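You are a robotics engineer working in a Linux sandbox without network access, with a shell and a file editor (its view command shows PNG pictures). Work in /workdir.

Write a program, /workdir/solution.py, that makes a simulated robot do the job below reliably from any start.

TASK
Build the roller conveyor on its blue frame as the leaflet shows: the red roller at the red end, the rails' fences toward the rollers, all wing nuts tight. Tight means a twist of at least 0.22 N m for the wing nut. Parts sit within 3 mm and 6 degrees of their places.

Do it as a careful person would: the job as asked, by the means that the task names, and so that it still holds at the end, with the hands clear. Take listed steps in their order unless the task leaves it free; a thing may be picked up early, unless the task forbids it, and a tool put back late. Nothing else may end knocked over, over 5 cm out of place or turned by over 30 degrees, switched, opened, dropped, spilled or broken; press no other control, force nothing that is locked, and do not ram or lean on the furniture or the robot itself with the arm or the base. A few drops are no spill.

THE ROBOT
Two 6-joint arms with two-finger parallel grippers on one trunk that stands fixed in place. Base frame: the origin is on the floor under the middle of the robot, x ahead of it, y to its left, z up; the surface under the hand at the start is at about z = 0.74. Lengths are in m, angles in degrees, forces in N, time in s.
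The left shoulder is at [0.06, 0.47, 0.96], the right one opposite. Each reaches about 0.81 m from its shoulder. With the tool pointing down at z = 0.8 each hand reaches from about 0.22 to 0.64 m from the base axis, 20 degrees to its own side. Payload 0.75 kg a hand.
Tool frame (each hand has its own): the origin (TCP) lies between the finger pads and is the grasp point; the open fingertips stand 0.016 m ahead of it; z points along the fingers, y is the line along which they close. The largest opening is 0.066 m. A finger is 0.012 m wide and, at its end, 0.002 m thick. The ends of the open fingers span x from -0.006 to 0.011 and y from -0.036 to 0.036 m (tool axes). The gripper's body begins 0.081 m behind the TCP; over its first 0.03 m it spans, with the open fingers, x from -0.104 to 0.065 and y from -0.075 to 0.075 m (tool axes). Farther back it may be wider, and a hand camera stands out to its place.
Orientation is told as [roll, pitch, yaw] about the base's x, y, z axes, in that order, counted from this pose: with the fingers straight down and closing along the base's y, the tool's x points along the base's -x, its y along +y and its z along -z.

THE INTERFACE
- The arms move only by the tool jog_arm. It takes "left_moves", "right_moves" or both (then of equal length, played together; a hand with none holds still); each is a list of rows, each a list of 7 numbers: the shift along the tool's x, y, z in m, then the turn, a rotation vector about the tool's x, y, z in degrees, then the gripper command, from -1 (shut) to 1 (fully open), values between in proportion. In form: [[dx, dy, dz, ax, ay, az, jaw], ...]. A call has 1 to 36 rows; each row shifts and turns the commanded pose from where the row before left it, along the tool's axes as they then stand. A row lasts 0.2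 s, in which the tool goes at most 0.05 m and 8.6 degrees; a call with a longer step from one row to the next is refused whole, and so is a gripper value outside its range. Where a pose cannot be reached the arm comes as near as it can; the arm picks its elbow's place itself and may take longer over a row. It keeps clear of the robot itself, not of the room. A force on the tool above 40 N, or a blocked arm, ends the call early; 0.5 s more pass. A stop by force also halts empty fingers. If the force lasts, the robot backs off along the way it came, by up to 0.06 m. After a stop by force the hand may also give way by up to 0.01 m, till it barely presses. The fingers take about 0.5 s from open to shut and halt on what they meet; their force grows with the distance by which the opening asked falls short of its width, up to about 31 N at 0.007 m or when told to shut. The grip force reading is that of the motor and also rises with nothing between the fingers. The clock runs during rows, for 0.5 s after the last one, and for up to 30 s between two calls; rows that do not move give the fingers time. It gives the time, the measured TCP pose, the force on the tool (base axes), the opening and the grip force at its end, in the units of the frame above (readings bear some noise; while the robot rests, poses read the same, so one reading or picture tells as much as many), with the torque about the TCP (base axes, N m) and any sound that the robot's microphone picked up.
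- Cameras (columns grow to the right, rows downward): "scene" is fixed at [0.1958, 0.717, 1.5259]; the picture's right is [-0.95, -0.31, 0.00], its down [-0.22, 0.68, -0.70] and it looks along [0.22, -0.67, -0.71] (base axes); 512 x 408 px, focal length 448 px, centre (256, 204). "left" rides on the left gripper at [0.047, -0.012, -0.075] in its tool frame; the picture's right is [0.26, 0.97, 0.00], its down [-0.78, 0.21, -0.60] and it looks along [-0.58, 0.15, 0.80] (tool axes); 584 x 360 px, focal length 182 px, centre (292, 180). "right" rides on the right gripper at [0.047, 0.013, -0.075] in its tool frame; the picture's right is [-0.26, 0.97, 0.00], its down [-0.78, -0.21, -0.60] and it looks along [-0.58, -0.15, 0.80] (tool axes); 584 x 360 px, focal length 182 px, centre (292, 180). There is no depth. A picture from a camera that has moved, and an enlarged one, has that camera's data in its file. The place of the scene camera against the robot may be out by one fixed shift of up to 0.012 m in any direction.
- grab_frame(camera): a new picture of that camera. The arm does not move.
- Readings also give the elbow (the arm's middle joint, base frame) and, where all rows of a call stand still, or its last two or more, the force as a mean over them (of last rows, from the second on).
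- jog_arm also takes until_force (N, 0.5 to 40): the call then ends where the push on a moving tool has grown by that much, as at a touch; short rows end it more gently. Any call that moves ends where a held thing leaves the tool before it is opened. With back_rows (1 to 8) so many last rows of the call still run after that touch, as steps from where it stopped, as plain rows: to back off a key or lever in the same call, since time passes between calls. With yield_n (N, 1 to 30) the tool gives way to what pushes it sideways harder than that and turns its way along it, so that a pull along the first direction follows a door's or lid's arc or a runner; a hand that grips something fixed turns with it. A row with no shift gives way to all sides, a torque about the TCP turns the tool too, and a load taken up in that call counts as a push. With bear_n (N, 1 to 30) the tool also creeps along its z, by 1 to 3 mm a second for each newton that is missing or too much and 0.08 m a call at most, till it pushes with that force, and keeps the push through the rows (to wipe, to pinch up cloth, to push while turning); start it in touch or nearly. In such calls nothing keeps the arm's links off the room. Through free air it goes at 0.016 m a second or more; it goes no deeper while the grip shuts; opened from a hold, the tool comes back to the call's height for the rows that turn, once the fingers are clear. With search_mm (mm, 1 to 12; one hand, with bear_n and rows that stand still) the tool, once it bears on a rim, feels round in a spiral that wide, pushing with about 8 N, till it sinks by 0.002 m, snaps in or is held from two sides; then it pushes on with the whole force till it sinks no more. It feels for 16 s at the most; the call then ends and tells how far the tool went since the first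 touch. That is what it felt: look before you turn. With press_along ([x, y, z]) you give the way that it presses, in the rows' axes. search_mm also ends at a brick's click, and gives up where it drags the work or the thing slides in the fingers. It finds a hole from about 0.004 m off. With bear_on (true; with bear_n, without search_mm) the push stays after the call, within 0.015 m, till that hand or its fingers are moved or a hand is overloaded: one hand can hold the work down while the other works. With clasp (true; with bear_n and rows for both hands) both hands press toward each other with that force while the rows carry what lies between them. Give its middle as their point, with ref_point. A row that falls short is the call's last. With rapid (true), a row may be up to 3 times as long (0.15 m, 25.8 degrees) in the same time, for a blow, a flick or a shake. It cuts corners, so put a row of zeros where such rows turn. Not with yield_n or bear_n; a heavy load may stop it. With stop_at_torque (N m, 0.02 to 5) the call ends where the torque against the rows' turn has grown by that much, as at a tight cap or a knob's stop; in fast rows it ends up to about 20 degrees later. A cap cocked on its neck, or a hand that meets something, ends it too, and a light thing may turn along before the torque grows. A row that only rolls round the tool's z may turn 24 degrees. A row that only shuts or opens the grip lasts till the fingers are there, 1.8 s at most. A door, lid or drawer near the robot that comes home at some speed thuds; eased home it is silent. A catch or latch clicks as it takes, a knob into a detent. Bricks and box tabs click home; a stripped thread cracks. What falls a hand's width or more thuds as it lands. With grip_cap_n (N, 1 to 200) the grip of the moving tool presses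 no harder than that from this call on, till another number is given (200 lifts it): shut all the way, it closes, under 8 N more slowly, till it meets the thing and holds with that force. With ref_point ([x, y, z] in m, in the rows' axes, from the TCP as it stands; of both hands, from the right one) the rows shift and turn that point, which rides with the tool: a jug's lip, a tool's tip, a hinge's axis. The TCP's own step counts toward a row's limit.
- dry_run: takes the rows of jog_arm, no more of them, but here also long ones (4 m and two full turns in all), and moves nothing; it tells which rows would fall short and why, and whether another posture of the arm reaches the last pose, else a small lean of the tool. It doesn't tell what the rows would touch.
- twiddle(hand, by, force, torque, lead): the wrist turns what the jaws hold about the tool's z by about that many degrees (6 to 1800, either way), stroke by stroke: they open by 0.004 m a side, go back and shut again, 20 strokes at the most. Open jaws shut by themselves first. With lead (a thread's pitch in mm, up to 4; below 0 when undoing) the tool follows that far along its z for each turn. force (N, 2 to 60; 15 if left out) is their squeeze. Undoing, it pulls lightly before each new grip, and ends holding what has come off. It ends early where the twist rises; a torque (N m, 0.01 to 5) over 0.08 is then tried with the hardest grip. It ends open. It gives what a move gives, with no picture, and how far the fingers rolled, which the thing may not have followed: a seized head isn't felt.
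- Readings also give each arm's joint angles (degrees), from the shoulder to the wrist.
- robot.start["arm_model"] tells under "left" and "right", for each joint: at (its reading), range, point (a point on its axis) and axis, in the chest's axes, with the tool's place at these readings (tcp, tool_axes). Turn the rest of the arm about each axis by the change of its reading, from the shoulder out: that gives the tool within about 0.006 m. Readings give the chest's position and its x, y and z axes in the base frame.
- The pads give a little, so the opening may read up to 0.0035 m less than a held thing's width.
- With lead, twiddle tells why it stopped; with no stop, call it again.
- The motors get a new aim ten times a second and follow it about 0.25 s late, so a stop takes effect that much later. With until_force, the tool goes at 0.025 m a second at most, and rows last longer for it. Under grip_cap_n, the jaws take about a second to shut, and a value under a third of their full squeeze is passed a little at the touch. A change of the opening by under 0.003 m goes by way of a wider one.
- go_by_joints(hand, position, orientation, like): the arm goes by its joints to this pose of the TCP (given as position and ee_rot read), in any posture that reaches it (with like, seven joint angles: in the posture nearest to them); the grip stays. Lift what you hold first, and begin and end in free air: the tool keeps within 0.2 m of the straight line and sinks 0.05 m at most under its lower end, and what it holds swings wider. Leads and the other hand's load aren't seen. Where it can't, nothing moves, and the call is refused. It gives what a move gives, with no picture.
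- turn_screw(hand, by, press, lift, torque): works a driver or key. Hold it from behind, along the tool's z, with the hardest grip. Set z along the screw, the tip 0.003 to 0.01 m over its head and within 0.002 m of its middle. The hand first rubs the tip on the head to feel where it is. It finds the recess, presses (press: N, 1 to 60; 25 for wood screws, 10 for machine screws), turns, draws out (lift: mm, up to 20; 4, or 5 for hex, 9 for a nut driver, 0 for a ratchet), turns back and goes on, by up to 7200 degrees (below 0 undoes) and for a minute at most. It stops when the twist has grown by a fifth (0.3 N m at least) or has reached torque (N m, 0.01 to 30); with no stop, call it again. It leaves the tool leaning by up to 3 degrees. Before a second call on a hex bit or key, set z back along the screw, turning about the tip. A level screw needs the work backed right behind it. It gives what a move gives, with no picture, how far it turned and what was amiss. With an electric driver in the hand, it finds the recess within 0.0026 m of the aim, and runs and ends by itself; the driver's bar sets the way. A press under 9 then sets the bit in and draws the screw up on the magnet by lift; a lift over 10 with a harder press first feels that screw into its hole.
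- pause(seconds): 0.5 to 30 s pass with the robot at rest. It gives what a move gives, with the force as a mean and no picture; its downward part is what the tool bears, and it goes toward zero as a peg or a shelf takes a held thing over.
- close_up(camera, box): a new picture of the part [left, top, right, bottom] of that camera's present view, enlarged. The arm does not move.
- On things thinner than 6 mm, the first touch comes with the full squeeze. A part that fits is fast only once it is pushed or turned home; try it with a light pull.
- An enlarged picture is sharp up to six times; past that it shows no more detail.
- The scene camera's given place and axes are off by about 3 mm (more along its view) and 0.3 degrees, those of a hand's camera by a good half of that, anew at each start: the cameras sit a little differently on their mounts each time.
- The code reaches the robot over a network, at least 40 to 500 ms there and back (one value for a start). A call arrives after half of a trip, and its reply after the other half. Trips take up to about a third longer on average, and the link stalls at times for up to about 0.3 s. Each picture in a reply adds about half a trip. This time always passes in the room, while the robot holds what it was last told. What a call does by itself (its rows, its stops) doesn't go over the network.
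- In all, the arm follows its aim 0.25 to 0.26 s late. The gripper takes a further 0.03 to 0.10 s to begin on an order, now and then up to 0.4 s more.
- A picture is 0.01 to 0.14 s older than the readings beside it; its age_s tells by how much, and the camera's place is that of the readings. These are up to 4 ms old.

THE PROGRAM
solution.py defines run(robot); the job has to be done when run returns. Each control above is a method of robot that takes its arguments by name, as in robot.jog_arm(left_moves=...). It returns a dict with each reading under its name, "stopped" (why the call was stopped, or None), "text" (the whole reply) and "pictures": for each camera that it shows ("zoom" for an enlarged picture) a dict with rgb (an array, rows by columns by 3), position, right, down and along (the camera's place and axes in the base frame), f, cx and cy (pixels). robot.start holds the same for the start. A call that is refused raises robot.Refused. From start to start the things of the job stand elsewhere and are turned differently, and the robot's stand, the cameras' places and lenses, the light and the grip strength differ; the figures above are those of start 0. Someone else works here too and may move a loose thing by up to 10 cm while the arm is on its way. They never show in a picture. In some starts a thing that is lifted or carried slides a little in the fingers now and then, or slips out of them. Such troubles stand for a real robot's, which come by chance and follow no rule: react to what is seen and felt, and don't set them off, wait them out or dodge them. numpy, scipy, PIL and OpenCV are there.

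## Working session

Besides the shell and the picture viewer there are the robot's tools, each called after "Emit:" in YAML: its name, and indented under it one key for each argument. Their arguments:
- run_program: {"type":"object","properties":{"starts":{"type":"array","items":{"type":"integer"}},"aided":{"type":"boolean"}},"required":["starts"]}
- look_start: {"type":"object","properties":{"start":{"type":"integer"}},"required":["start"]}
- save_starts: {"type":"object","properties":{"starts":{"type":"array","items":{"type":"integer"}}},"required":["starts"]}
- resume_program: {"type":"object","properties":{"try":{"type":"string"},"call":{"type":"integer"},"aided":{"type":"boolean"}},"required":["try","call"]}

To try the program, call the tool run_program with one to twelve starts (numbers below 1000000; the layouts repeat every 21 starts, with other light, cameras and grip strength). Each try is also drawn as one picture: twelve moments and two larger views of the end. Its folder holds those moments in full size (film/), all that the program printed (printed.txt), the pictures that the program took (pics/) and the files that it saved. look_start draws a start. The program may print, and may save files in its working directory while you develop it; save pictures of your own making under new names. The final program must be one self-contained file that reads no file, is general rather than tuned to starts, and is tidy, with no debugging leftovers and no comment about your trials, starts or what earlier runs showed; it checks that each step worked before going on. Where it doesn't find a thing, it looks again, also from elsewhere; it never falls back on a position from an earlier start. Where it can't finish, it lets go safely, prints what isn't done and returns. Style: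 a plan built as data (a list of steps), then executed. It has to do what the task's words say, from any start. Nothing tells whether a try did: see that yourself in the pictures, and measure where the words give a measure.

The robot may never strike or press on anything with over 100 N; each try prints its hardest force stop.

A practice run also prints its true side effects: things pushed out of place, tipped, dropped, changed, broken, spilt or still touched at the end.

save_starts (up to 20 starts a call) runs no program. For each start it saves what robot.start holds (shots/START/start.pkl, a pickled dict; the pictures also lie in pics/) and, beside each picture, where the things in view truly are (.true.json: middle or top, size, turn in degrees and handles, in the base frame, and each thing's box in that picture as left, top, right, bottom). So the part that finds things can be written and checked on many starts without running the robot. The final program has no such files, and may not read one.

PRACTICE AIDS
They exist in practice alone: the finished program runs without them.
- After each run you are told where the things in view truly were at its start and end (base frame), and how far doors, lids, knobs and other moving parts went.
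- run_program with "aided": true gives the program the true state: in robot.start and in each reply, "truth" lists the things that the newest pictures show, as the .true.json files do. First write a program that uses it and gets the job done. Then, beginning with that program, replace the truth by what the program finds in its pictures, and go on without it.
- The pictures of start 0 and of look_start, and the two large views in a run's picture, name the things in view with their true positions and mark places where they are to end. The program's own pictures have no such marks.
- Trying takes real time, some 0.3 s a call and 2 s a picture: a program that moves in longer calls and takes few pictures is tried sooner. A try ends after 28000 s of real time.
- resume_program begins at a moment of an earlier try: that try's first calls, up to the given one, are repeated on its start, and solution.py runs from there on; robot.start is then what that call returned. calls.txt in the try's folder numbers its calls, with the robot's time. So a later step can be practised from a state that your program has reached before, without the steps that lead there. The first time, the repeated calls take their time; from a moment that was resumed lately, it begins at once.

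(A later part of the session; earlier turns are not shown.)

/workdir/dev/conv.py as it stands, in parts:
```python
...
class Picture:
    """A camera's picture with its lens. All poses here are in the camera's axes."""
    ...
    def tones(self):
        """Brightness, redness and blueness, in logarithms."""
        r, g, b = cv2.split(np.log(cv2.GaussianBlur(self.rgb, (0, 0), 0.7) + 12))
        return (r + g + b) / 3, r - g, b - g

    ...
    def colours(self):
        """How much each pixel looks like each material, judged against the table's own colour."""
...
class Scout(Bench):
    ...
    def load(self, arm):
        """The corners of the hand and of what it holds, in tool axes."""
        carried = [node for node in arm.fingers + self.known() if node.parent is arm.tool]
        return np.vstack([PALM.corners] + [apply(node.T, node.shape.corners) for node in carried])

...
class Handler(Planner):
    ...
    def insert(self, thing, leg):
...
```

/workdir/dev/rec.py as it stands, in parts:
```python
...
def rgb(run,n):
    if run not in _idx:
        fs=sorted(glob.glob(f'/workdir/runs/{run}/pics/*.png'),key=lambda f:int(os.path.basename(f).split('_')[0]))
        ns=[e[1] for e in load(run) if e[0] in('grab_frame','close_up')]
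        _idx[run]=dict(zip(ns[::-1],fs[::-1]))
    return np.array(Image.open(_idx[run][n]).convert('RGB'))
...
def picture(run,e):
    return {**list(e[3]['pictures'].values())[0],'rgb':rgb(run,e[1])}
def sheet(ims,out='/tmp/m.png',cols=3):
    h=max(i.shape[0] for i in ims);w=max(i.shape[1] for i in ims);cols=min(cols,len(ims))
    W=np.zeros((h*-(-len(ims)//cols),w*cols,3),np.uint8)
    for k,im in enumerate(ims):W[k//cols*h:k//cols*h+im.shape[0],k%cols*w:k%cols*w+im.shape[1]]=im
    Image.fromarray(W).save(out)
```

```bash
cd /workdir; cat src/e_*.py; cat dev/pp.py; cat dev/multi.py
```

```text
# ---------------------------------------------------------------- pictures

Sighting = namedtuple("Sighting", "quality T information share")


def sample(image, pixels):
    return cv2.remap(image, np.ascontiguousarray(pixels, np.float32), None, cv2.INTER_LINEAR,
                     borderMode=cv2.BORDER_REPLICATE)


def fill(mask, outlines, grown=0):
    """Paints the convex hulls of sets of pixels, widened by that many pixels."""
    for pixels in outlines:
        hull = cv2.convexHull(np.int32(np.clip(pixels, -1e4, 1e4) * 8))
        cv2.fillConvexPoly(mask, hull, 1, shift=3)
        if grown >= 1:
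            cv2.polylines(mask, [hull], True, 1, int(2 * grown), shift=3)
    return mask


class Picture:
    """A camera's picture with its lens. All poses here are in the camera's axes."""

    def __init__(self, picture):
        self.rgb, self.f = np.float32(picture["rgb"]), picture["f"]
        self.centre = np.array([picture["cx"], picture["cy"]]) - 0.5
        self.size = np.array(self.rgb.shape[1::-1])
        self.layers = {}

    def pixels(self, points):
        return points[..., :2] / np.maximum(points[..., 2:], 1) * self.f + self.centre

    def shows(self, points):
        pixels = self.pixels(points)
        return ((pixels > 3) & (pixels < self.size - 4)).all(-1) & (points[..., 2] > 10)

    def tones(self):
        """Brightness, redness and blueness, in logarithms."""
        r, g, b = cv2.split(np.log(cv2.GaussianBlur(self.rgb, (0, 0), 0.7) + 12))
        return (r + g + b) / 3, r - g, b - g

    def layer(self, scale):
        """The image to find edges in: plain colours at the finest scale, mostly hue at the coarser ones."""
        if scale not in self.layers:
            image = self.rgb if scale == 1 else cv2.merge(self.tones()) * np.float32([70, 160, 160])
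            self.layers[scale] = cv2.GaussianBlur(image, (0, 0), 0.7 * scale)
        return self.layers[scale]

    def colours(self):
        """How much each pixel looks like each material, judged against the table's own colour."""
        light, red, blue = self.tones()
        wood = (red > 0.1) & (red < 0.6) & (blue < -0.2) & (blue > -2.6 * red)
        if wood.sum() < 500:
            return dict.fromkeys(("blue", "red", "yellow", "wood", "grey"), 0 * light)
        red, blue = red / np.median(red[wood]), blue / np.median(blue[wood])
        lit = ramp(light - np.median(light[wood]), -1.2, -0.8)
        found = {"blue": ramp(blue, -0.3, -0.6) * ramp(red, -0.4, -0.8) * lit,
                 "red": ramp(red, 1.8, 2.5),
                 "yellow": ramp(blue - red, 0.55, 0.9) * ramp(blue, 0.9, 1.2)}
        found["wood"] = ramp(abs(blue - red), 0.6, 0.4) * ramp(blue + red, 1.2, 1.5) * (1 - found["red"])
        odd = abs(light - cv2.medianBlur(np.uint8(40 * light), 31) / np.float32(40))
        found["grey"] = (np.maximum(ramp(blue + red, 1.7, 1.1), ramp(odd, 0.25, 0.6))
                         * (1 - found["blue"]) * (1 - found["red"]) * (1 - found["yellow"]))
        return found

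    def silhouette(self, bodies, grown=0):
        outlines = [apply(T, solid) for shape, T in bodies for solid in shape.solids]
        return fill(np.zeros(self.rgb.shape[:2], np.float32),
                    [self.pixels(points) for points in outlines if points[:, 2].min() > 5], grown)

    def outline(self, shape, T, blockers):
        """The shape's edge points that can be seen, how plainly each should show, and what share is not hidden."""
        eye, points = inv(T)[:3, 3], apply(T, shape.points)
        view = unit(eye - shape.points)
        a, b = (shape.face1 * view).sum(1), (shape.face2 * view).sum(1)
        contour = (a > 0) != (b > 0)
        index = np.flatnonzero(contour | (shape.sharp & (a > 0.12) & (b > 0.12)))
        index = facing = index[~shape.hides(shape.points[index], eye, -0.05)]
        index = index[self.shows(points[index])]
        for other, place in blockers:
            middle = apply(place, other.middle)
            near = index[norm(np.cross(unit(points[index]), middle)) < other.radius + 2]
            if len(near):
                back = inv(place)
                index = np.setdiff1d(index, near[other.hides(apply(back, points[near]), back[:3, 3], 0.4)], True)
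        beside = shape.points[index] + 0.5 * (shape.face1[index] + shape.face2[index])
        free = contour[index] & ~shape.hides(eye + 5 * (beside - eye), eye, 0)
        plainness = (0.3 + 0.7 * free) * norm(np.cross(shape.along[index], view[index]))
        return index, plainness, len(index) / len(facing)

    def project(self, shape, T, index):
        """The edge points' pixels, the edges' normals, and how a move of the shape shifts them along these."""
        points = apply(T, shape.points[index])
        normals = unit(np.cross(points, shape.along[index] @ T[:3, :3].T)[:, :2])
        slope = np.c_[normals, -(normals * points[:, :2]).sum(1) / points[:, 2]] * self.f / points[:, 2:] @ T[:3, :3]
        return self.pixels(points), normals, np.c_[slope, np.cross(shape.points[index], slope)]

    def edges(self, pixels, normals, scale, reach):
        """How far along each normal the likeliest edge lies, in pixels, and whether there is one."""
        steps = np.arange(-reach - 2, reach + 3)
        across = pixels[:, None] + normals[:, None] * steps[:, None] * scale
        aside = normals[:, None, ::-1] * [1.5 * scale, -1.5 * scale]
        profile = sum(sample(self.layer(scale), across + side * aside) for side in (-1, 0, 1)) / 3
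        contrast = norm(profile[:, 2:] - profile[:, :-2])
        before, here, after = contrast[:, :-2], contrast[:, 1:-1], contrast[:, 2:]
        peak = (here > before) & (here >= after) & (here > 8)
        best = np.arange(len(peak)), (peak * np.sqrt(here) * np.exp(-0.8 * (steps[2:-2] / reach) ** 2)).argmax(1)
        a, b, c = before[best], here[best], after[best]
        return scale * (steps[2:-2][best[1]] + peak[best] * (a - c) / np.minimum(2 * (a - 2 * b + c), -1e-6)), peak[best]

    def contrast(self, pixels, normals, scale):
        ahead, behind = (sample(self.layer(scale), pixels + side * scale * normals) for side in BOTH)
        return np.sqrt(norm(ahead - behind))

    def slide(self, shape, T, blockers, reach):
        """T swung about the camera, by up to `reach` pixels, to where its outline lies on edges."""
        index = self.outline(shape, T, blockers)[0]
        if len(index) < 10:
            return T
        pixels, normals, _ = self.project(shape, T, index[::len(index) // 120 + 1])
        scale = 1.5 if reach < 15 else 3 if reach < 45 else 6
        steps = np.arange(-round(reach / scale), round(reach / scale) + 1) * scale
        shifts = np.array(list(product(steps, steps)))
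        contrast = self.contrast(pixels + shifts[:, None], normals, scale).sum(1)
        shift = shifts[(contrast * (1 - 0.1 * (norm(shifts) / reach) ** 2)).argmax()]
        middle = pixels.mean(0) - self.centre
        return swing(np.r_[middle, self.f], np.r_[middle + shift, self.f]) @ T

    def slide_lengthwise(self, shape, T, blockers, reach):
        """T shifted along the shape, by up to `reach` mm, to where its ends lie on edges."""
        index, plainness, _ = self.outline(shape, T, blockers)
        crosswise = shape.crosswise[index]
        if crosswise.sum() < 8:
            return T
        poses = [T @ pose(*shape.lengthwise * x) for x in np.linspace(-reach, reach, 81)]
        pixels = self.pixels(np.array([apply(there, shape.points[index[crosswise]]) for there in poses]))
        contrast = self.contrast(pixels, self.project(shape, T, index[crosswise])[1], 1.5)
        return poses[(contrast @ plainness[crosswise]).argmax()]

    def fit(self, shape, T, blockers, expected, cov, scales):
        """Pulls the shape's outline from T onto the picture's edges, coarse to fine.

        The quality is the share of the outline that ends on edges. A long part must match with its ends too.
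        """
        prior = np.linalg.inv(cov)
        for scale, reach in [(scale, 4) for scale in scales] + [(1, 3), (1, 2)]:
            index, plainness, share = self.outline(shape, T, blockers)
            if len(index) < 15:
                return Sighting(0, T, None, 0)
            for _ in range(2):
                pixels, normals, J = self.project(shape, T, index)
                offset, found = self.edges(pixels, normals, scale, reach)
                pull, step = prior @ between(T, expected), np.zeros(6)
                for _ in range(4):
                    miss = (offset - J @ step) / (scale * reach)
                    weight = found / (1 + (miss / 0.3) ** 2) ** 2 / (0.6 * scale * reach) ** 2
                    information = J.T * weight @ J
                    step = np.linalg.solve(information + prior, J.T @ (weight * offset) + pull)
                T = moved(T, step)
        tolerance = 0.7 + shape.rounding * self.f / apply(T, shape.points[index])[:, 2]
        floor = variances([0.1] * 3 + [6 / shape.radius] * 3)
        depth = (inv(T)[:3, 3] - shape.middle) * 0.1 / shape.radius
        floor[:3, :3] += np.outer(depth, depth)
        information = np.linalg.solve(np.eye(6) + information @ floor, information)
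        on_edge = found & (abs(offset - J @ step) < tolerance)
        quality = np.average(on_edge, weights=plainness)
        ends = plainness * shape.crosswise[index]
        return Sighting(min(quality, 1.4 * (ends @ on_edge + 6 * quality) / (ends.sum() + 6)), T, information, share)

    def track(self, shape, expected, cov, blockers, enough, tries):
        """Finds a shape near its expected pose, starting from other likely poses while the fit is poor."""
        index, _, share = self.outline(shape, expected, blockers)
        if len(index) < 20:
            return Sighting(0, expected, None, 0)
        J = self.project(shape, expected, index)[2]
        doubt = np.sqrt(((J @ cov) * J).sum(1).mean())
        scales = [scale for scale in (6, 3, 1.5) if scale < min(doubt, 0.05 * shape.radius * self.f / norm(expected[:3, 3]))]
        draws = np.random.default_rng(0).multivariate_normal(np.zeros(6), cov, tries - 1)
        best = None
        for draw in [np.zeros(6), *draws]:
            T = moved(expected, draw)
            if doubt > 2:
                T = self.slide(shape, T, blockers, min(3 * doubt, 90))
            seen = self.fit(shape, T, blockers, expected, cov, scales)
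            if shape.crosswise.any() and seen.quality < 0.85:
                T = self.slide_lengthwise(shape, seen.T, blockers, 2 + 5 * np.sqrt(np.diag(cov)[:3] @ shape.lengthwise))
                seen = max(seen, self.fit(shape, T, blockers, expected, cov, scales[-1:]), key=lambda seen: seen.quality)
            seen = seen._replace(quality=seen.quality * min(1, 1.2 * seen.share / share))
            if best is None or seen.quality > best.quality:
                best = seen
            if best.quality > enough:
                break
        return best

"""pp.py cols scale RUN:n,n ... : raw pictures by file number"""
import sys;sys.path.insert(0,'/workdir/dev')
from rec import *
import cv2
ims=[]
for a in sys.argv[3:]:
    r,ns=a.split(':')
    for n in ns.split(','):
        f=glob.glob(f'/workdir/runs/{r}/pics/{int(n):03d}_*.png')[0]
        im=cv2.resize(np.array(Image.open(f).convert('RGB')),None,fx=float(sys.argv[2]),fy=float(sys.argv[2]),interpolation=cv2.INTER_AREA);cv2.putText(im,n,(5,20),0,.6,(255,255,0),2);ims.append(im)
sheet(ims,cols=int(sys.argv[1]))
"""multi.py scale cols RUN:calls ..."""
import sys;sys.path.insert(0,'/workdir/dev')
from show import *
ims=[]
for a in sys.argv[3:]:
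    r,c=a.split(':')
    for k in c.split(','):show(r,[k],1,'/tmp/a.png',float(sys.argv[1]));ims.append(np.array(Image.open('/tmp/a.png')))
sheet(ims,cols=int(sys.argv[2]))
```

```bash
cd /workdir; ls runs/032_start110/pics | head -5; grep -n 'grab_frame' runs/032_start110/calls.txt | head -30 | cut -c1-120; ls runs/032_start110/pics | grep left | head -20; ls shots | tr '\n' ' '
```

```text
000_left.json
000_left.png
000_right.json
000_right.png
000_scene.json
3:3 8.2 s grab_frame
5:5 12.6 s grab_frame
7:7 18.0 s grab_frame
13:13 25.5 s grab_frame
35:35 47.4 s grab_frame
51:51 66.0 s grab_frame
61:61 78.2 s grab_frame
71:71 91.0 s grab_frame
79:79 99.4 s grab_frame
86:86 107.8 s grab_frame
94:94 123.6 s grab_frame
96:96 127.5 s grab_frame
98:98 132.9 s grab_frame
104:104 140.0 s grab_frame
111:111 148.2 s grab_frame
117:117 156.2 s grab_frame
120:120 161.0 s grab_frame
123:123 167.2 s grab_frame
128:128 173.2 s grab_frame
133:133 179.8 s grab_frame
138:138 186.4 s grab_frame
143:143 203.3 s grab_frame
148:148 219.8 s grab_frame
153:153 238.1 s grab_frame
158:158 251.6 s grab_frame
161:161 257.8 s grab_frame
167:167 282.6 s grab_frame
172:172 296.7 s grab_frame
177:177 311.5 s grab_frame
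182:182 327.9 s grab_frame
000_left.json
000_left.png
113_left.json
113_left.png
116_left.json
116_left.png
118_left.json
118_left.png
125_left.json
125_left.png
133_left.json
133_left.png
140_left.json
140_left.png
144_left.json
144_left.png
147_left.json
147_left.png
153_left.json
153_left.png
0 1 10 11 12 13 14 15 16 17 18 19 2 3 4 5 6 7 8 9 
```

View /workdir/runs/032_start110/film.png

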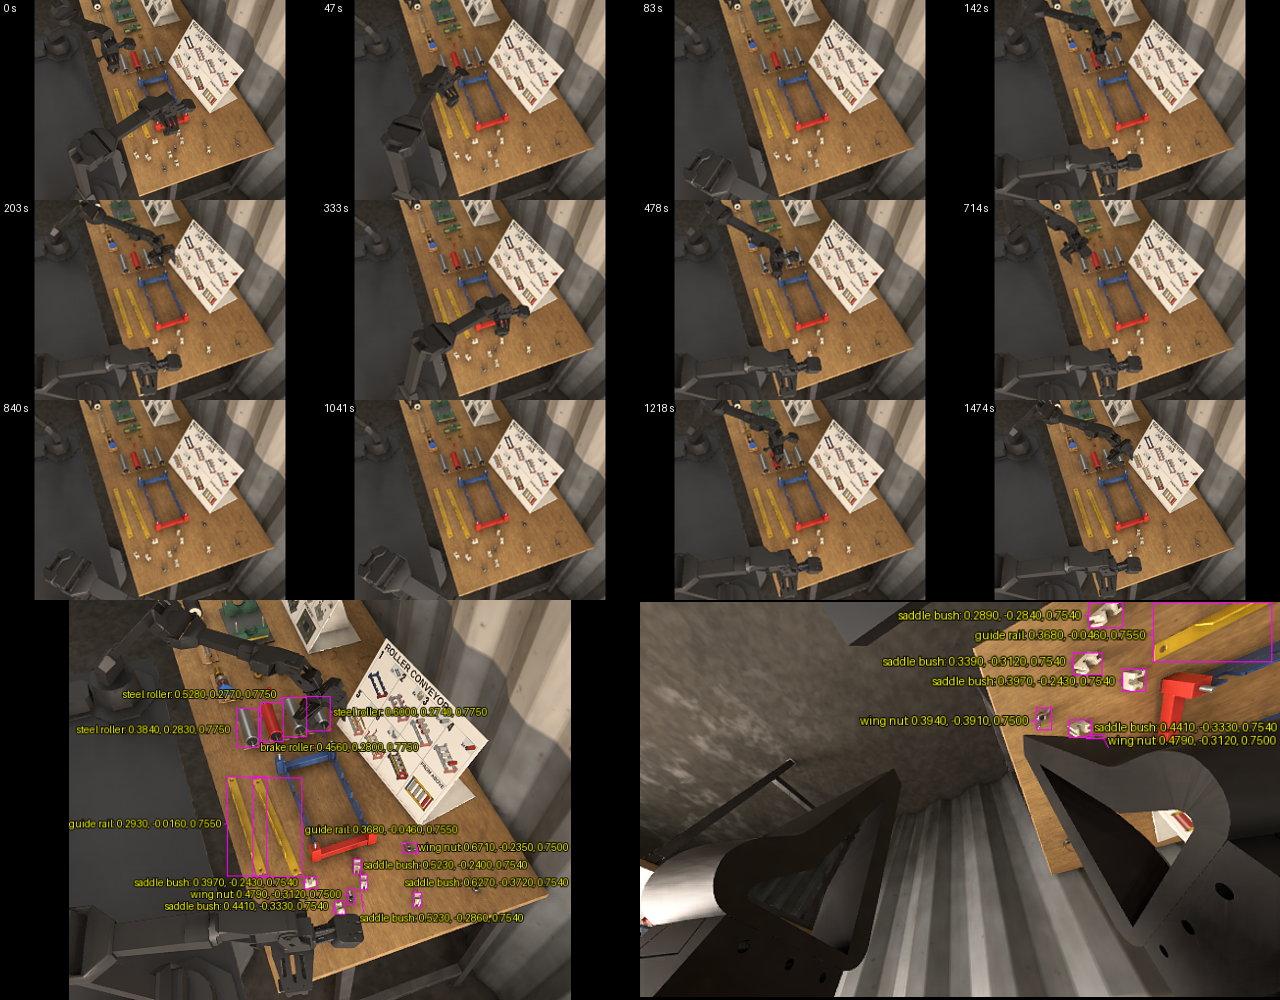

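```bash
cd /workdir; cat dev/rec.py | head -80; cat dev/show.py | head -60; cat dev/harness.py 2>/dev/null | head -120; ls dev
```

```text
"""dev only: records calls, replays logs"""
import pickle, glob, os, time, numpy as np
from PIL import Image
class Rec:
    def __init__(s,robot):
        s.robot=robot;s.start=robot.start;s.Refused=robot.Refused;s.n=0;s.f=open('calls.pkl','wb')
        s.put(('start',0,{},robot.start))
    def put(s,e):pickle.dump(e,s.f);s.f.flush()
    def note(s,kind,**kw):s.put((kind,s.n,kw,None))
    def __getattr__(s,name):
        if name.startswith('__'):raise AttributeError(name)
        def call(**kw):
            r=getattr(s.robot,name)(**kw);s.n+=1
            if 'clock' in r:s.clock=r['clock']
            lean={k:v for k,v in r.items() if k!='pictures'}
            lean['pictures']={c:{k:v for k,v in p.items() if k!='rgb'} for c,p in (r.get('pictures') or {}).items()}
            s.put((name,s.n,kw,lean));return r
        return call
def load(run):
    L=[];f=open(f'/workdir/runs/{run}/calls.pkl','rb')
    while 1:
        try:L.append(pickle.load(f))
        except Exception:return L
def rgb(run,n):
    if run not in _idx:
        fs=sorted(glob.glob(f'/workdir/runs/{run}/pics/*.png'),key=lambda f:int(os.path.basename(f).split('_')[0]))
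        ns=[e[1] for e in load(run) if e[0] in('grab_frame','close_up')]
        _idx[run]=dict(zip(ns[::-1],fs[::-1]))
    return np.array(Image.open(_idx[run][n]).convert('RGB'))
_idx={}
def picture(run,e):
    return {**list(e[3]['pictures'].values())[0],'rgb':rgb(run,e[1])}
def sheet(ims,out='/tmp/m.png',cols=3):
    h=max(i.shape[0] for i in ims);w=max(i.shape[1] for i in ims);cols=min(cols,len(ims))
    W=np.zeros((h*-(-len(ims)//cols),w*cols,3),np.uint8)
    for k,im in enumerate(ims):W[k//cols*h:k//cols*h+im.shape[0],k%cols*w:k%cols*w+im.shape[1]]=im
    Image.fromarray(W).save(out)
"""show.py run call[,call...] [cols] : overlays of the fits noted at these calls (raw with r suffix)"""
import sys;sys.path.insert(0,'/workdir/dev')
from harness import *
from rec import *
def overlay(p,items,blockers=(),k=1,im=None):
    if im is None:im=cv2.resize(p.rgb.astype(np.uint8),None,fx=k,fy=k,interpolation=cv2.INTER_CUBIC)
    for shape,T,*col in items:
        i=p.outline(shape,T,blockers)[0]
        for u,v in (p.pixels(apply(T,shape.points[i]))+.5)*k-.5:cv2.circle(im,(int(u*16),int(v*16)),10,col[0] if col else(0,255,0),-1,cv2.LINE_AA,4)
    return im
def show(run,calls,cols=3,out='/tmp/m.png',scale=1):
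    L=load(run);pics={e[1]:e for e in L if e[0] in('grab_frame','close_up')};ims=[]
    for c in calls:
        raw=str(c).endswith('r');n=int(str(c).rstrip('ra'));n=max(k for k in pics if k<=n);p=Picture(picture(run,pics[n]));im=p.rgb.astype(np.uint8).copy();y=14
        cv2.putText(im,f'{n}',(4,y),0,.5,(255,255,0),1,cv2.LINE_AA)
        for e in L:
            if e[0]=='fit' and e[1]==n and not raw:
                k=e[2];bl=[(SHAPES[s],T) for s,T in k['blockers']]
                if k.get('T0') is not None and k['quality']<.6:overlay(p,[(SHAPES[k['kind']],k['T0'],(255,0,255))],bl,im=im)
                if str(c).endswith('a'):overlay(p,[(s_,T_,(0,255,255)) for s_,T_ in bl],im=im)
                overlay(p,[(SHAPES[k['kind']],k['T'])],bl,im=im);cv2.putText(im,f"{k['tag']} {k['quality']:.2f}",(44,y),0,.5,(255,255,0),1,cv2.LINE_AA);y+=15
        ims.append(im if scale==1 else cv2.resize(im,None,fx=scale,fy=scale,interpolation=cv2.INTER_AREA))
    sheet(ims,out,cols)
if __name__=='__main__':show(sys.argv[1],sys.argv[2].split(','),int(sys.argv[3]) if len(sys.argv)>3 else 3,scale=float(sys.argv[4]) if len(sys.argv)>4 else 1)
"""dev only: logging hooks, state snapshots"""
import os,sys,pickle,builtins,time,io
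import numpy as np,cv2
cv2.setNumThreads(1)
import conv
from conv import *
from rec import Rec
np.set_printoptions(precision=2,suppress=True,linewidth=250)
class G:rec=None;f=None;level=0
def LOG(level,*a):
    s=' '.join('%.2f'%x if isinstance(x,(float,np.floating)) else str(np.array(x,float)) if isinstance(x,tuple) else str(x) for x in a)
    if G.rec:print(f'{level} {G.rec.n} {G.rec.__dict__.get("clock",0):.0f}s','  '*level+s,file=G.f,flush=True)
    elif level<=G.level:print('  '*level+s)
SHAPES={k.name:k.shape for k in KIT};SHAPES.update(f0=FINGERS[0],f1=FINGERS[1])
def sname(s):return next(k for k,v in SHAPES.items() if v is s)
def NOTE(_kind,**kw):
    if 'blockers' in kw:kw['blockers']=[(sname(s),T) for s,T in kw['blockers']]
    if G.rec:G.rec.put((_kind,G.rec.n,kw,None))
def SEEN(b,arm,node,expected,cov,seen):
    d=between(expected,seen.T);n=sname(node.shape)
    LOG(1,'see',n,'q',float(seen.quality),'sh',float(seen.share),'chi %.0f'%(d@np.linalg.solve(cov,d)),d[:3].round(1),(d[3:]/DEG).round(1))
    NOTE('fit',tag=n,kind=n,T=seen.T,T0=expected,quality=seen.quality,blockers=b.blockers(arm,node,*[t for t in b.known() if t.parent is node]),held=node.parent is arm.tool)
builtins.LOG,builtins.NOTE,builtins.SEEN=LOG,NOTE,SEEN
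def ids():return {**{'k'+k.name:k for k in KIT},'kFR':FRAME,**{'s'+k:v for k,v in SHAPES.items()}}
def save(obj,name):
    rev={id(v):k for k,v in ids().items()}
    class P(pickle.Pickler):
        def persistent_id(s,o):return 'robot' if isinstance(o,Rec) else rev.get(id(o))
    with open(name,'wb') as f:P(f).dump(obj)
def restore(name):
    class U(pickle.Unpickler):
        def persistent_load(s,k):return G.rec if k=='robot' else ids()[k]
    b=U(open(name,'rb')).load();b.fingers=[f for a in b.arms for f in a.fingers];return b
def begin(robot):
    G.rec=Rec(robot);G.f=open('log.txt','w');return G.rec
def SAVE(b,tag):
    if G.rec:save(b,f'state_{tag}.pkl');LOG(0,'STATE',tag,time.strftime('%T'))
builtins.SAVE=SAVE
def SAVE(b,tag):
    if G.rec:save(b,f'state_{tag}.pkl' if tag!='held' else f'state_held{G.rec.n}.pkl');LOG(0,'STATE',tag,time.strftime('%T'))
builtins.SAVE=SAVE
def steps(b,first=0,last=99,attempts=6):
    try:
        for k,step in list(enumerate(PLAN))[first:last]:
            if os.path.exists('/workdir/STOP') or os.path.exists('STOP'):print('stopped at',k);return
            if not b.carry_out(step,attempts):print('gave up at',k,step.text);return
    finally:
        SAVE(b,'end');import resource;r=resource.getrusage(resource.RUSAGE_SELF);print('cpu %.0f s, %.0f MB'%(r.ru_utime,r.ru_maxrss/1024))
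__pycache__
asm.py
basic.py
cands.py
conv.py
disc.py
drift.py
droptest.py
dry.py
ed.py
endw.py
fallen.py
final.py
findframe0.py
fitplay.py
frames0.pkl
geo.py
guess.py
harness.py
id1.py
id2.py
id3.py
id4.py
id_0.pkl
id_6.pkl
id_9.pkl
inl.py
joints.py
kin.py
loaded.py
m_fingers.py
m_frame.py
m_frame2.py
m_rest.py
mapview.py
models0.py
multi.py
p_fingers.pkl
p_frame.pkl
p_frame2.pkl
plot.py
pp.py
probe_survey.py
rec.py
refine.py
reframe.py
requal.py
retrack.py
show.py
steps.py
stuck.py
surv.py
util.py
whole.py
```

```bash
cd /workdir; export OMP_NUM_THREADS=1 OPENBLAS_NUM_THREADS=1; cat > dev/cols.py <<'E'
import sys;sys.path.insert(0,'/workdir/dev')
from show import *
ims=[]
for a in sys.argv[1:]:
  run,ns=a.split(':');L=load(run);pics={e[1]:e for e in L if e[0] in('grab_frame','close_up')}
  for n in map(int,ns.split(',')):
    p=Picture(picture(run,pics[n]));c=p.colours();l,r,b=p.tones()
    wood=(r>0.1)&(r<.6)&(b<-.2)&(b>-2.6*r);print(n,np.median(r[wood]),np.median(b[wood]))
    ims+=[p.rgb.astype(np.uint8),np.uint8(255*np.dstack([c['grey'],c['wood'],c['grey']]))]
sheet(ims,cols=2)
E
python dev/cols.py 032_start110:104,123,128,133
```

```text
104 0.376593 -0.30340254
123 0.3948065 -0.32567203
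128 0.3765217 -0.30506814
133 0.36943388 -0.29304028
```

View /tmp/m.png

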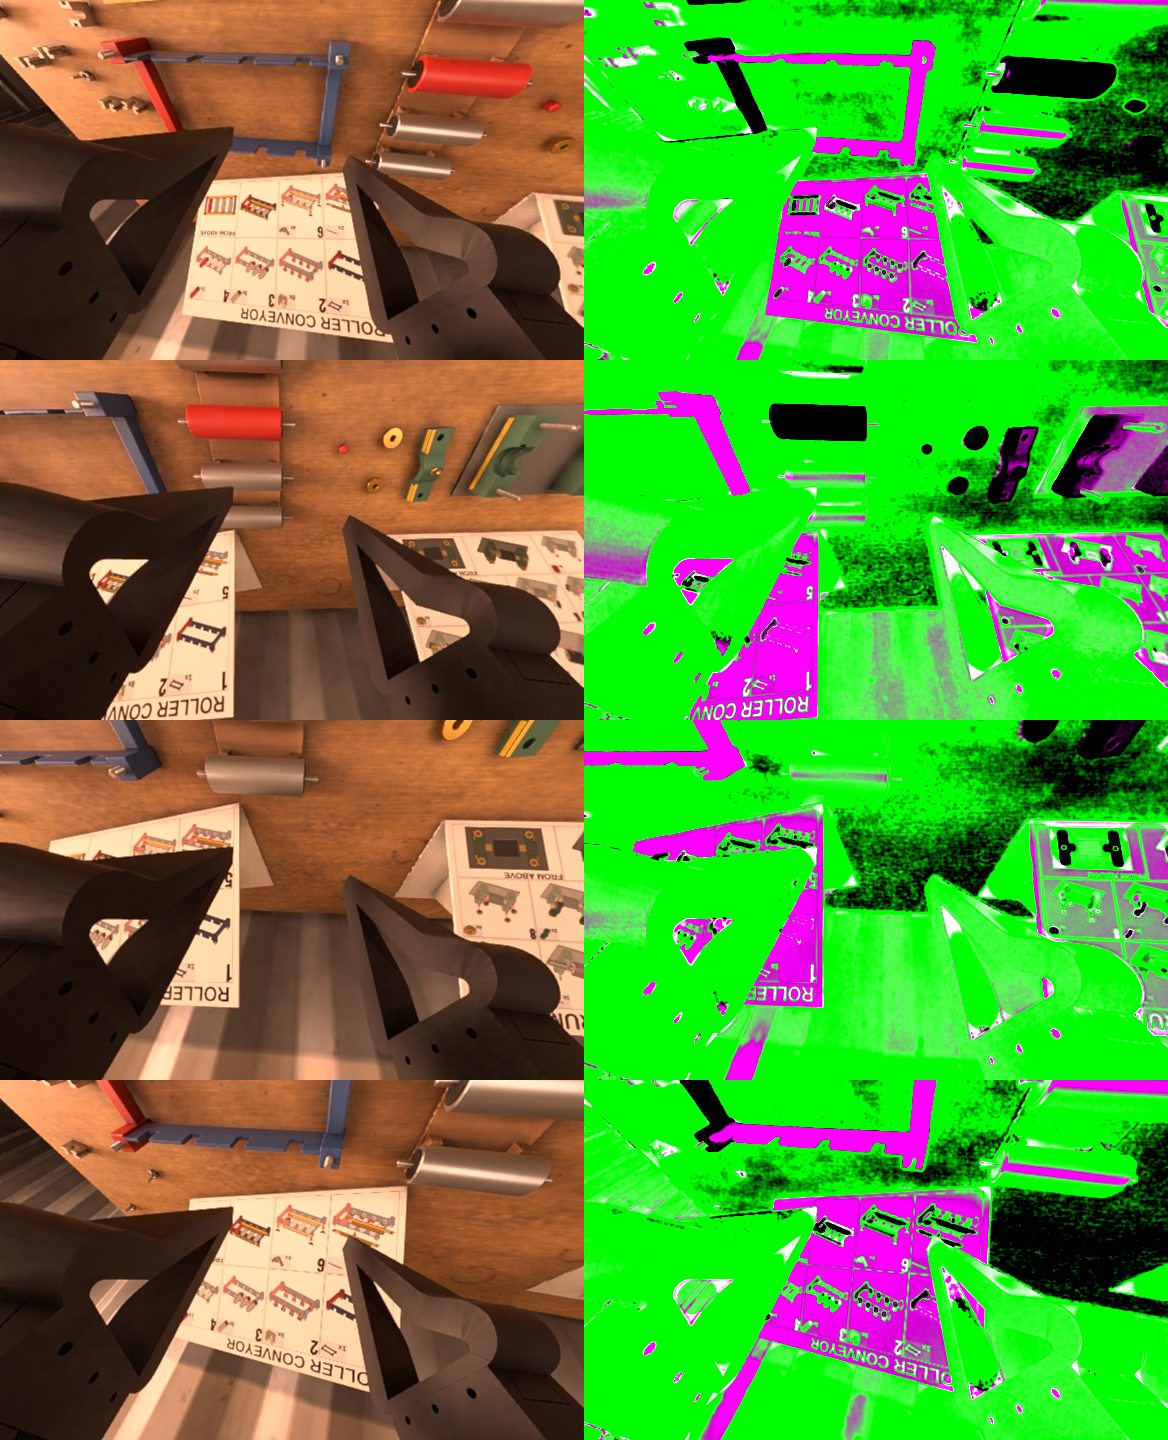

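```bash
cd /workdir; export OMP_NUM_THREADS=1 OPENBLAS_NUM_THREADS=1; cat runs/032_start110/pics/113_left.json; ls runs | tr '\n' ' '; cat > dev/cast.py <<'E'
import glob,json,os,numpy as np,cv2,pickle
from PIL import Image
np.set_printoptions(precision=2,suppress=True,linewidth=200)
seen=set();out=[]
for d in sorted(glob.glob('runs/0[23]*'),reverse=True):
    s=d.split('start')[1]
    if s in seen:continue
    for cam in('left','right'):
        fs=sorted(glob.glob(f'{d}/pics/*_{cam}.png'),key=lambda f:int(os.path.basename(f).split('_')[0]))
        if len(fs)<10:continue
        seen.add(s)
        out.append((d,cam,fs[1:11]))
pickle.dump(out,open('/tmp/cast.pkl','wb'));print(len(out))
E
python dev/cast.py
```

```text
{"position": [0.3861, 0.0689, 1.0368], "right": [0.0146, 0.9849, -0.1724], "down": [0.6936, 0.1143, 0.7113], "along": [0.7203, -0.13, -0.6814], "f": 182.3, "cx": 292.0, "cy": 180.0, "age_s": 0.044}002_start0 003_start0 004_start0 005_start0 006_start0 007_start0 007_start6 007_start9 008_start14 008_start16 008_start19 008_start2 008_start7 008_start8 009_start0 010_start0 011_start19 011_start8 012_start0 012_start19 012_start6 012_start8 013_start0 014_start0 015_start0 016_start8 017_start8 018_start8 019_start8 020_start0 020_start8 020_start9 021_start0 021_start14 021_start16 021_start19 021_start2 021_start6 021_start7 021_start8 022_start1 022_start10 022_start11 022_start12 022_start13 022_start15 022_start17 022_start18 022_start29 022_start3 022_start4 022_start5 023_start1 024_start20 024_start21 024_start23 024_start24 024_start27 024_start28 024_start30 024_start34 024_start35 024_start37 024_start40 024_start50 025_start43 025_start44 025_start46 025_start47 025_start52 025_start53 025_start54 025_start57 025_start58 025_start59 025_start60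 025_start71 026_start71 027_start44 027_start46 027_start52 027_start59 028_start44 028_start46 028_start52 028_start59 029_start0 030_start105 030_start108 030_start110 030_start111 030_start112 030_start113 030_start114 030_start118 030_start119 030_start124 030_start125 030_start127 031_start110 031_start112 032_start110 032_start112 032_start118 032_start119 032_start128 032_start129 032_start134 032_start135 032_start136 032_start138 032_start139 032_start141 130
```

```bash
cd /workdir; export OMP_NUM_THREADS=1 OPENBLAS_NUM_THREADS=1; cat > dev/cast2.py <<'E'
import glob,json,os,numpy as np,cv2,pickle
from PIL import Image
np.set_printoptions(precision=2,suppress=True,linewidth=200)
R=[]
for d,cam,fs in pickle.load(open('/tmp/cast.pkl','rb')):
    rows=[]
    for f in fs[:8]:
        j=json.load(open(f[:-3]+'json'));im=np.float32(Image.open(f).convert('RGB'))
        r,g,b=cv2.split(np.log(cv2.GaussianBlur(im,(0,0),.7)+12));l,r,b=(r+g+b)/3,r-g,b-g
        v,u=np.mgrid[:360,:584];ray=(u[...,None]-292)/j['f']*j['right']+(v[...,None]-180)/j['f']*j['down']+j['along']
        t=(.74-j['position'][2])/np.minimum(ray[...,2],-1e-3);P=j['position']+ray*t[...,None]
        geo=(P[...,0]>.28)&(P[...,0]<.62)&(abs(P[...,1])<.38)&(v<125)
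        old=(r>.1)&(r<.6)&(b<-.2)&(b>-2.6*r)
        fin=(v>200)&((u<60)|(u>530))&(v>280)|((v>150)&(v<200)&(u<80) if cam=='left' else (v>150)&(v<200)&(u>504))
        leaf=(P[...,0]>.7)&(abs(P[...,1])<.3)&(im.max(-1)<252)&(l>np.median(l[geo])+.3 if geo.any() else False)
        if geo.sum()<8000:continue
        fm=im[fin].mean(0)
        rows.append([np.median(x[m]) if m.sum()>300 else np.nan for m in(geo,old,leaf) for x in(l,r,b)]+[fm[1],np.log(fm[0]/fm[1]),np.log(fm[2]/fm[1])])
    if not rows:continue
    rows=np.array(rows);m=np.nanmedian(rows,0);R.append((d[5:],cam,m,np.nanstd(rows[:,1:3],0)))
pickle.dump(R,open('/tmp/cast2.pkl','wb'))
R.sort(key=lambda x:x[2][1])
for x in R[:5]+R[60:63]+R[-8:]:print(*x)
R.sort(key=lambda x:x[2][2]);print()
for x in R[:5]+R[-5:]:print(*x)
M=np.array([x[2] for x in R]);print(np.nanmean(M,0));print(np.nanstd(M,0))
print('wood-leaf',np.nanmean(M[:,1:3]-M[:,7:9],0),np.nanstd(M[:,1:3]-M[:,7:9],0))
print('wood-fing',np.nanmean(M[:,1:3]-M[:,10:12],0),np.nanstd(M[:,1:3]-M[:,10:12],0))
E
python -W ignore dev/cast2.py
```

```text
032_start141 right [ 4.77  0.15 -0.36  4.84  0.15 -0.35  5.36 -0.04 -0.04 51.87 -0.08  0.  ] [0.01 0.03]
032_start118 left [ 4.58  0.16 -0.27  4.67  0.17 -0.32  5.35 -0.03 -0.05 31.58 -0.02 -0.07] [0.01 0.03]
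032_start139 left [ 4.77  0.16 -0.27  4.74  0.18 -0.35  5.49 -0.02 -0.02 49.57 -0.02 -0.03] [0.02 0.04]
021_start16 left [ 4.76  0.16 -0.27  4.76  0.18 -0.3   5.42 -0.02  0.   31.45  0.01 -0.02] [0.01 0.03]
021_start0 right [ 4.76  0.16 -0.34  4.79  0.17 -0.34  5.39 -0.04 -0.04 69.77 -0.06  0.01] [0.01 0.02]
027_start44 right [ 4.75  0.23 -0.39  4.78  0.24 -0.4   5.37  0.04 -0.07 47.57  0.04 -0.04] [0.01 0.01]
024_start50 right [ 4.82  0.23 -0.33  4.82  0.24 -0.36  5.44  0.05 -0.06 64.09  0.05 -0.03] [0.01 0.01]
024_start24 right [ 4.82  0.24 -0.45  4.82  0.24 -0.47  5.23 -0.   -0.07 98.78  0.01 -0.08] [0.01 0.03]
030_start111 right [ 4.74  0.29 -0.43  4.77  0.28 -0.43  5.36  0.06 -0.1  91.29  0.07 -0.08] [0.01 0.04]
030_start127 right [ 4.72  0.29 -0.41  4.71  0.3  -0.41  5.38  0.08 -0.09 93.08  0.08 -0.06] [0.01 0.02]
027_start52 right [ 4.72  0.3  -0.41  4.74  0.3  -0.42  5.44  0.07 -0.09 93.16  0.08 -0.06] [0.01 0.02]
024_start28 right [ 5.    0.31 -0.44  5.03  0.31 -0.44  5.4   0.05 -0.09 83.55  0.11 -0.1 ] [0.01 0.02]
030_start125 right [ 5.    0.32 -0.42  4.89  0.32 -0.42  5.4   0.1  -0.12 65.35  0.15 -0.11] [0.01 0.01]
032_start128 right [ 4.81  0.32 -0.44  4.82  0.33 -0.45  5.23  0.08 -0.09 93.54  0.12 -0.1 ] [0.01 0.02]
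024_start23 right [ 4.74  0.35 -0.5   4.63  0.33 -0.43  5.27  0.14 -0.16 78.41  0.17 -0.18] [0.01 0.02]
032_start110 left [ 4.71  0.5  -0.5   4.57  0.38 -0.31  5.15  0.26 -0.24 41.66  0.4  -0.34] [0.01 0.03]

024_start23 right [ 4.74  0.35 -0.5   4.63  0.33 -0.43  5.27  0.14 -0.16 78.41  0.17 -0.18] [0.01 0.02]
032_start110 left [ 4.71  0.5  -0.5   4.57  0.38 -0.31  5.15  0.26 -0.24 41.66  0.4  -0.34] [0.01 0.03]
024_start24 right [ 4.82  0.24 -0.45  4.82  0.24 -0.47  5.23 -0.   -0.07 98.78  0.01 -0.08] [0.01 0.03]
024_start21 right [  4.98   0.28  -0.44   4.97   0.28  -0.43   5.43   0.06  -0.1  103.46   0.1   -0.12] [0.01 0.02]
032_start128 right [ 4.81  0.32 -0.44  4.82  0.33 -0.45  5.23  0.08 -0.09 93.54  0.12 -0.1 ] [0.01 0.02]
032_start118 left [ 4.58  0.16 -0.27  4.67  0.17 -0.32  5.35 -0.03 -0.05 31.58 -0.02 -0.07] [0.01 0.03]
022_start13 left [ 4.93  0.2  -0.27  4.94  0.21 -0.33  5.44  0.02 -0.04 43.13  0.06 -0.06] [0.01 0.03]
032_start139 left [ 4.77  0.16 -0.27  4.74  0.18 -0.35  5.49 -0.02 -0.02 49.57 -0.02 -0.03] [0.02 0.04]
024_start34 left [ 4.85  0.19 -0.27  4.8   0.21 -0.34  5.47  0.   -0.02 35.44  0.03 -0.04] [0.02 0.04]
021_start16 left [ 4.76  0.16 -0.27  4.76  0.18 -0.3   5.42 -0.02  0.   31.45  0.01 -0.02] [0.01 0.03]
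[ 4.81  0.24 -0.37  4.82  0.24 -0.38  5.4   0.03 -0.07 56.48  0.06 -0.09]
[ 0.13  0.04  0.05  0.12  0.04  0.04  0.08  0.04  0.04 21.64  0.06  0.06]
wood-leaf [ 0.2  -0.29] [0.02 0.04]
wood-fing [ 0.17 -0.28] [0.04 0.07]
```

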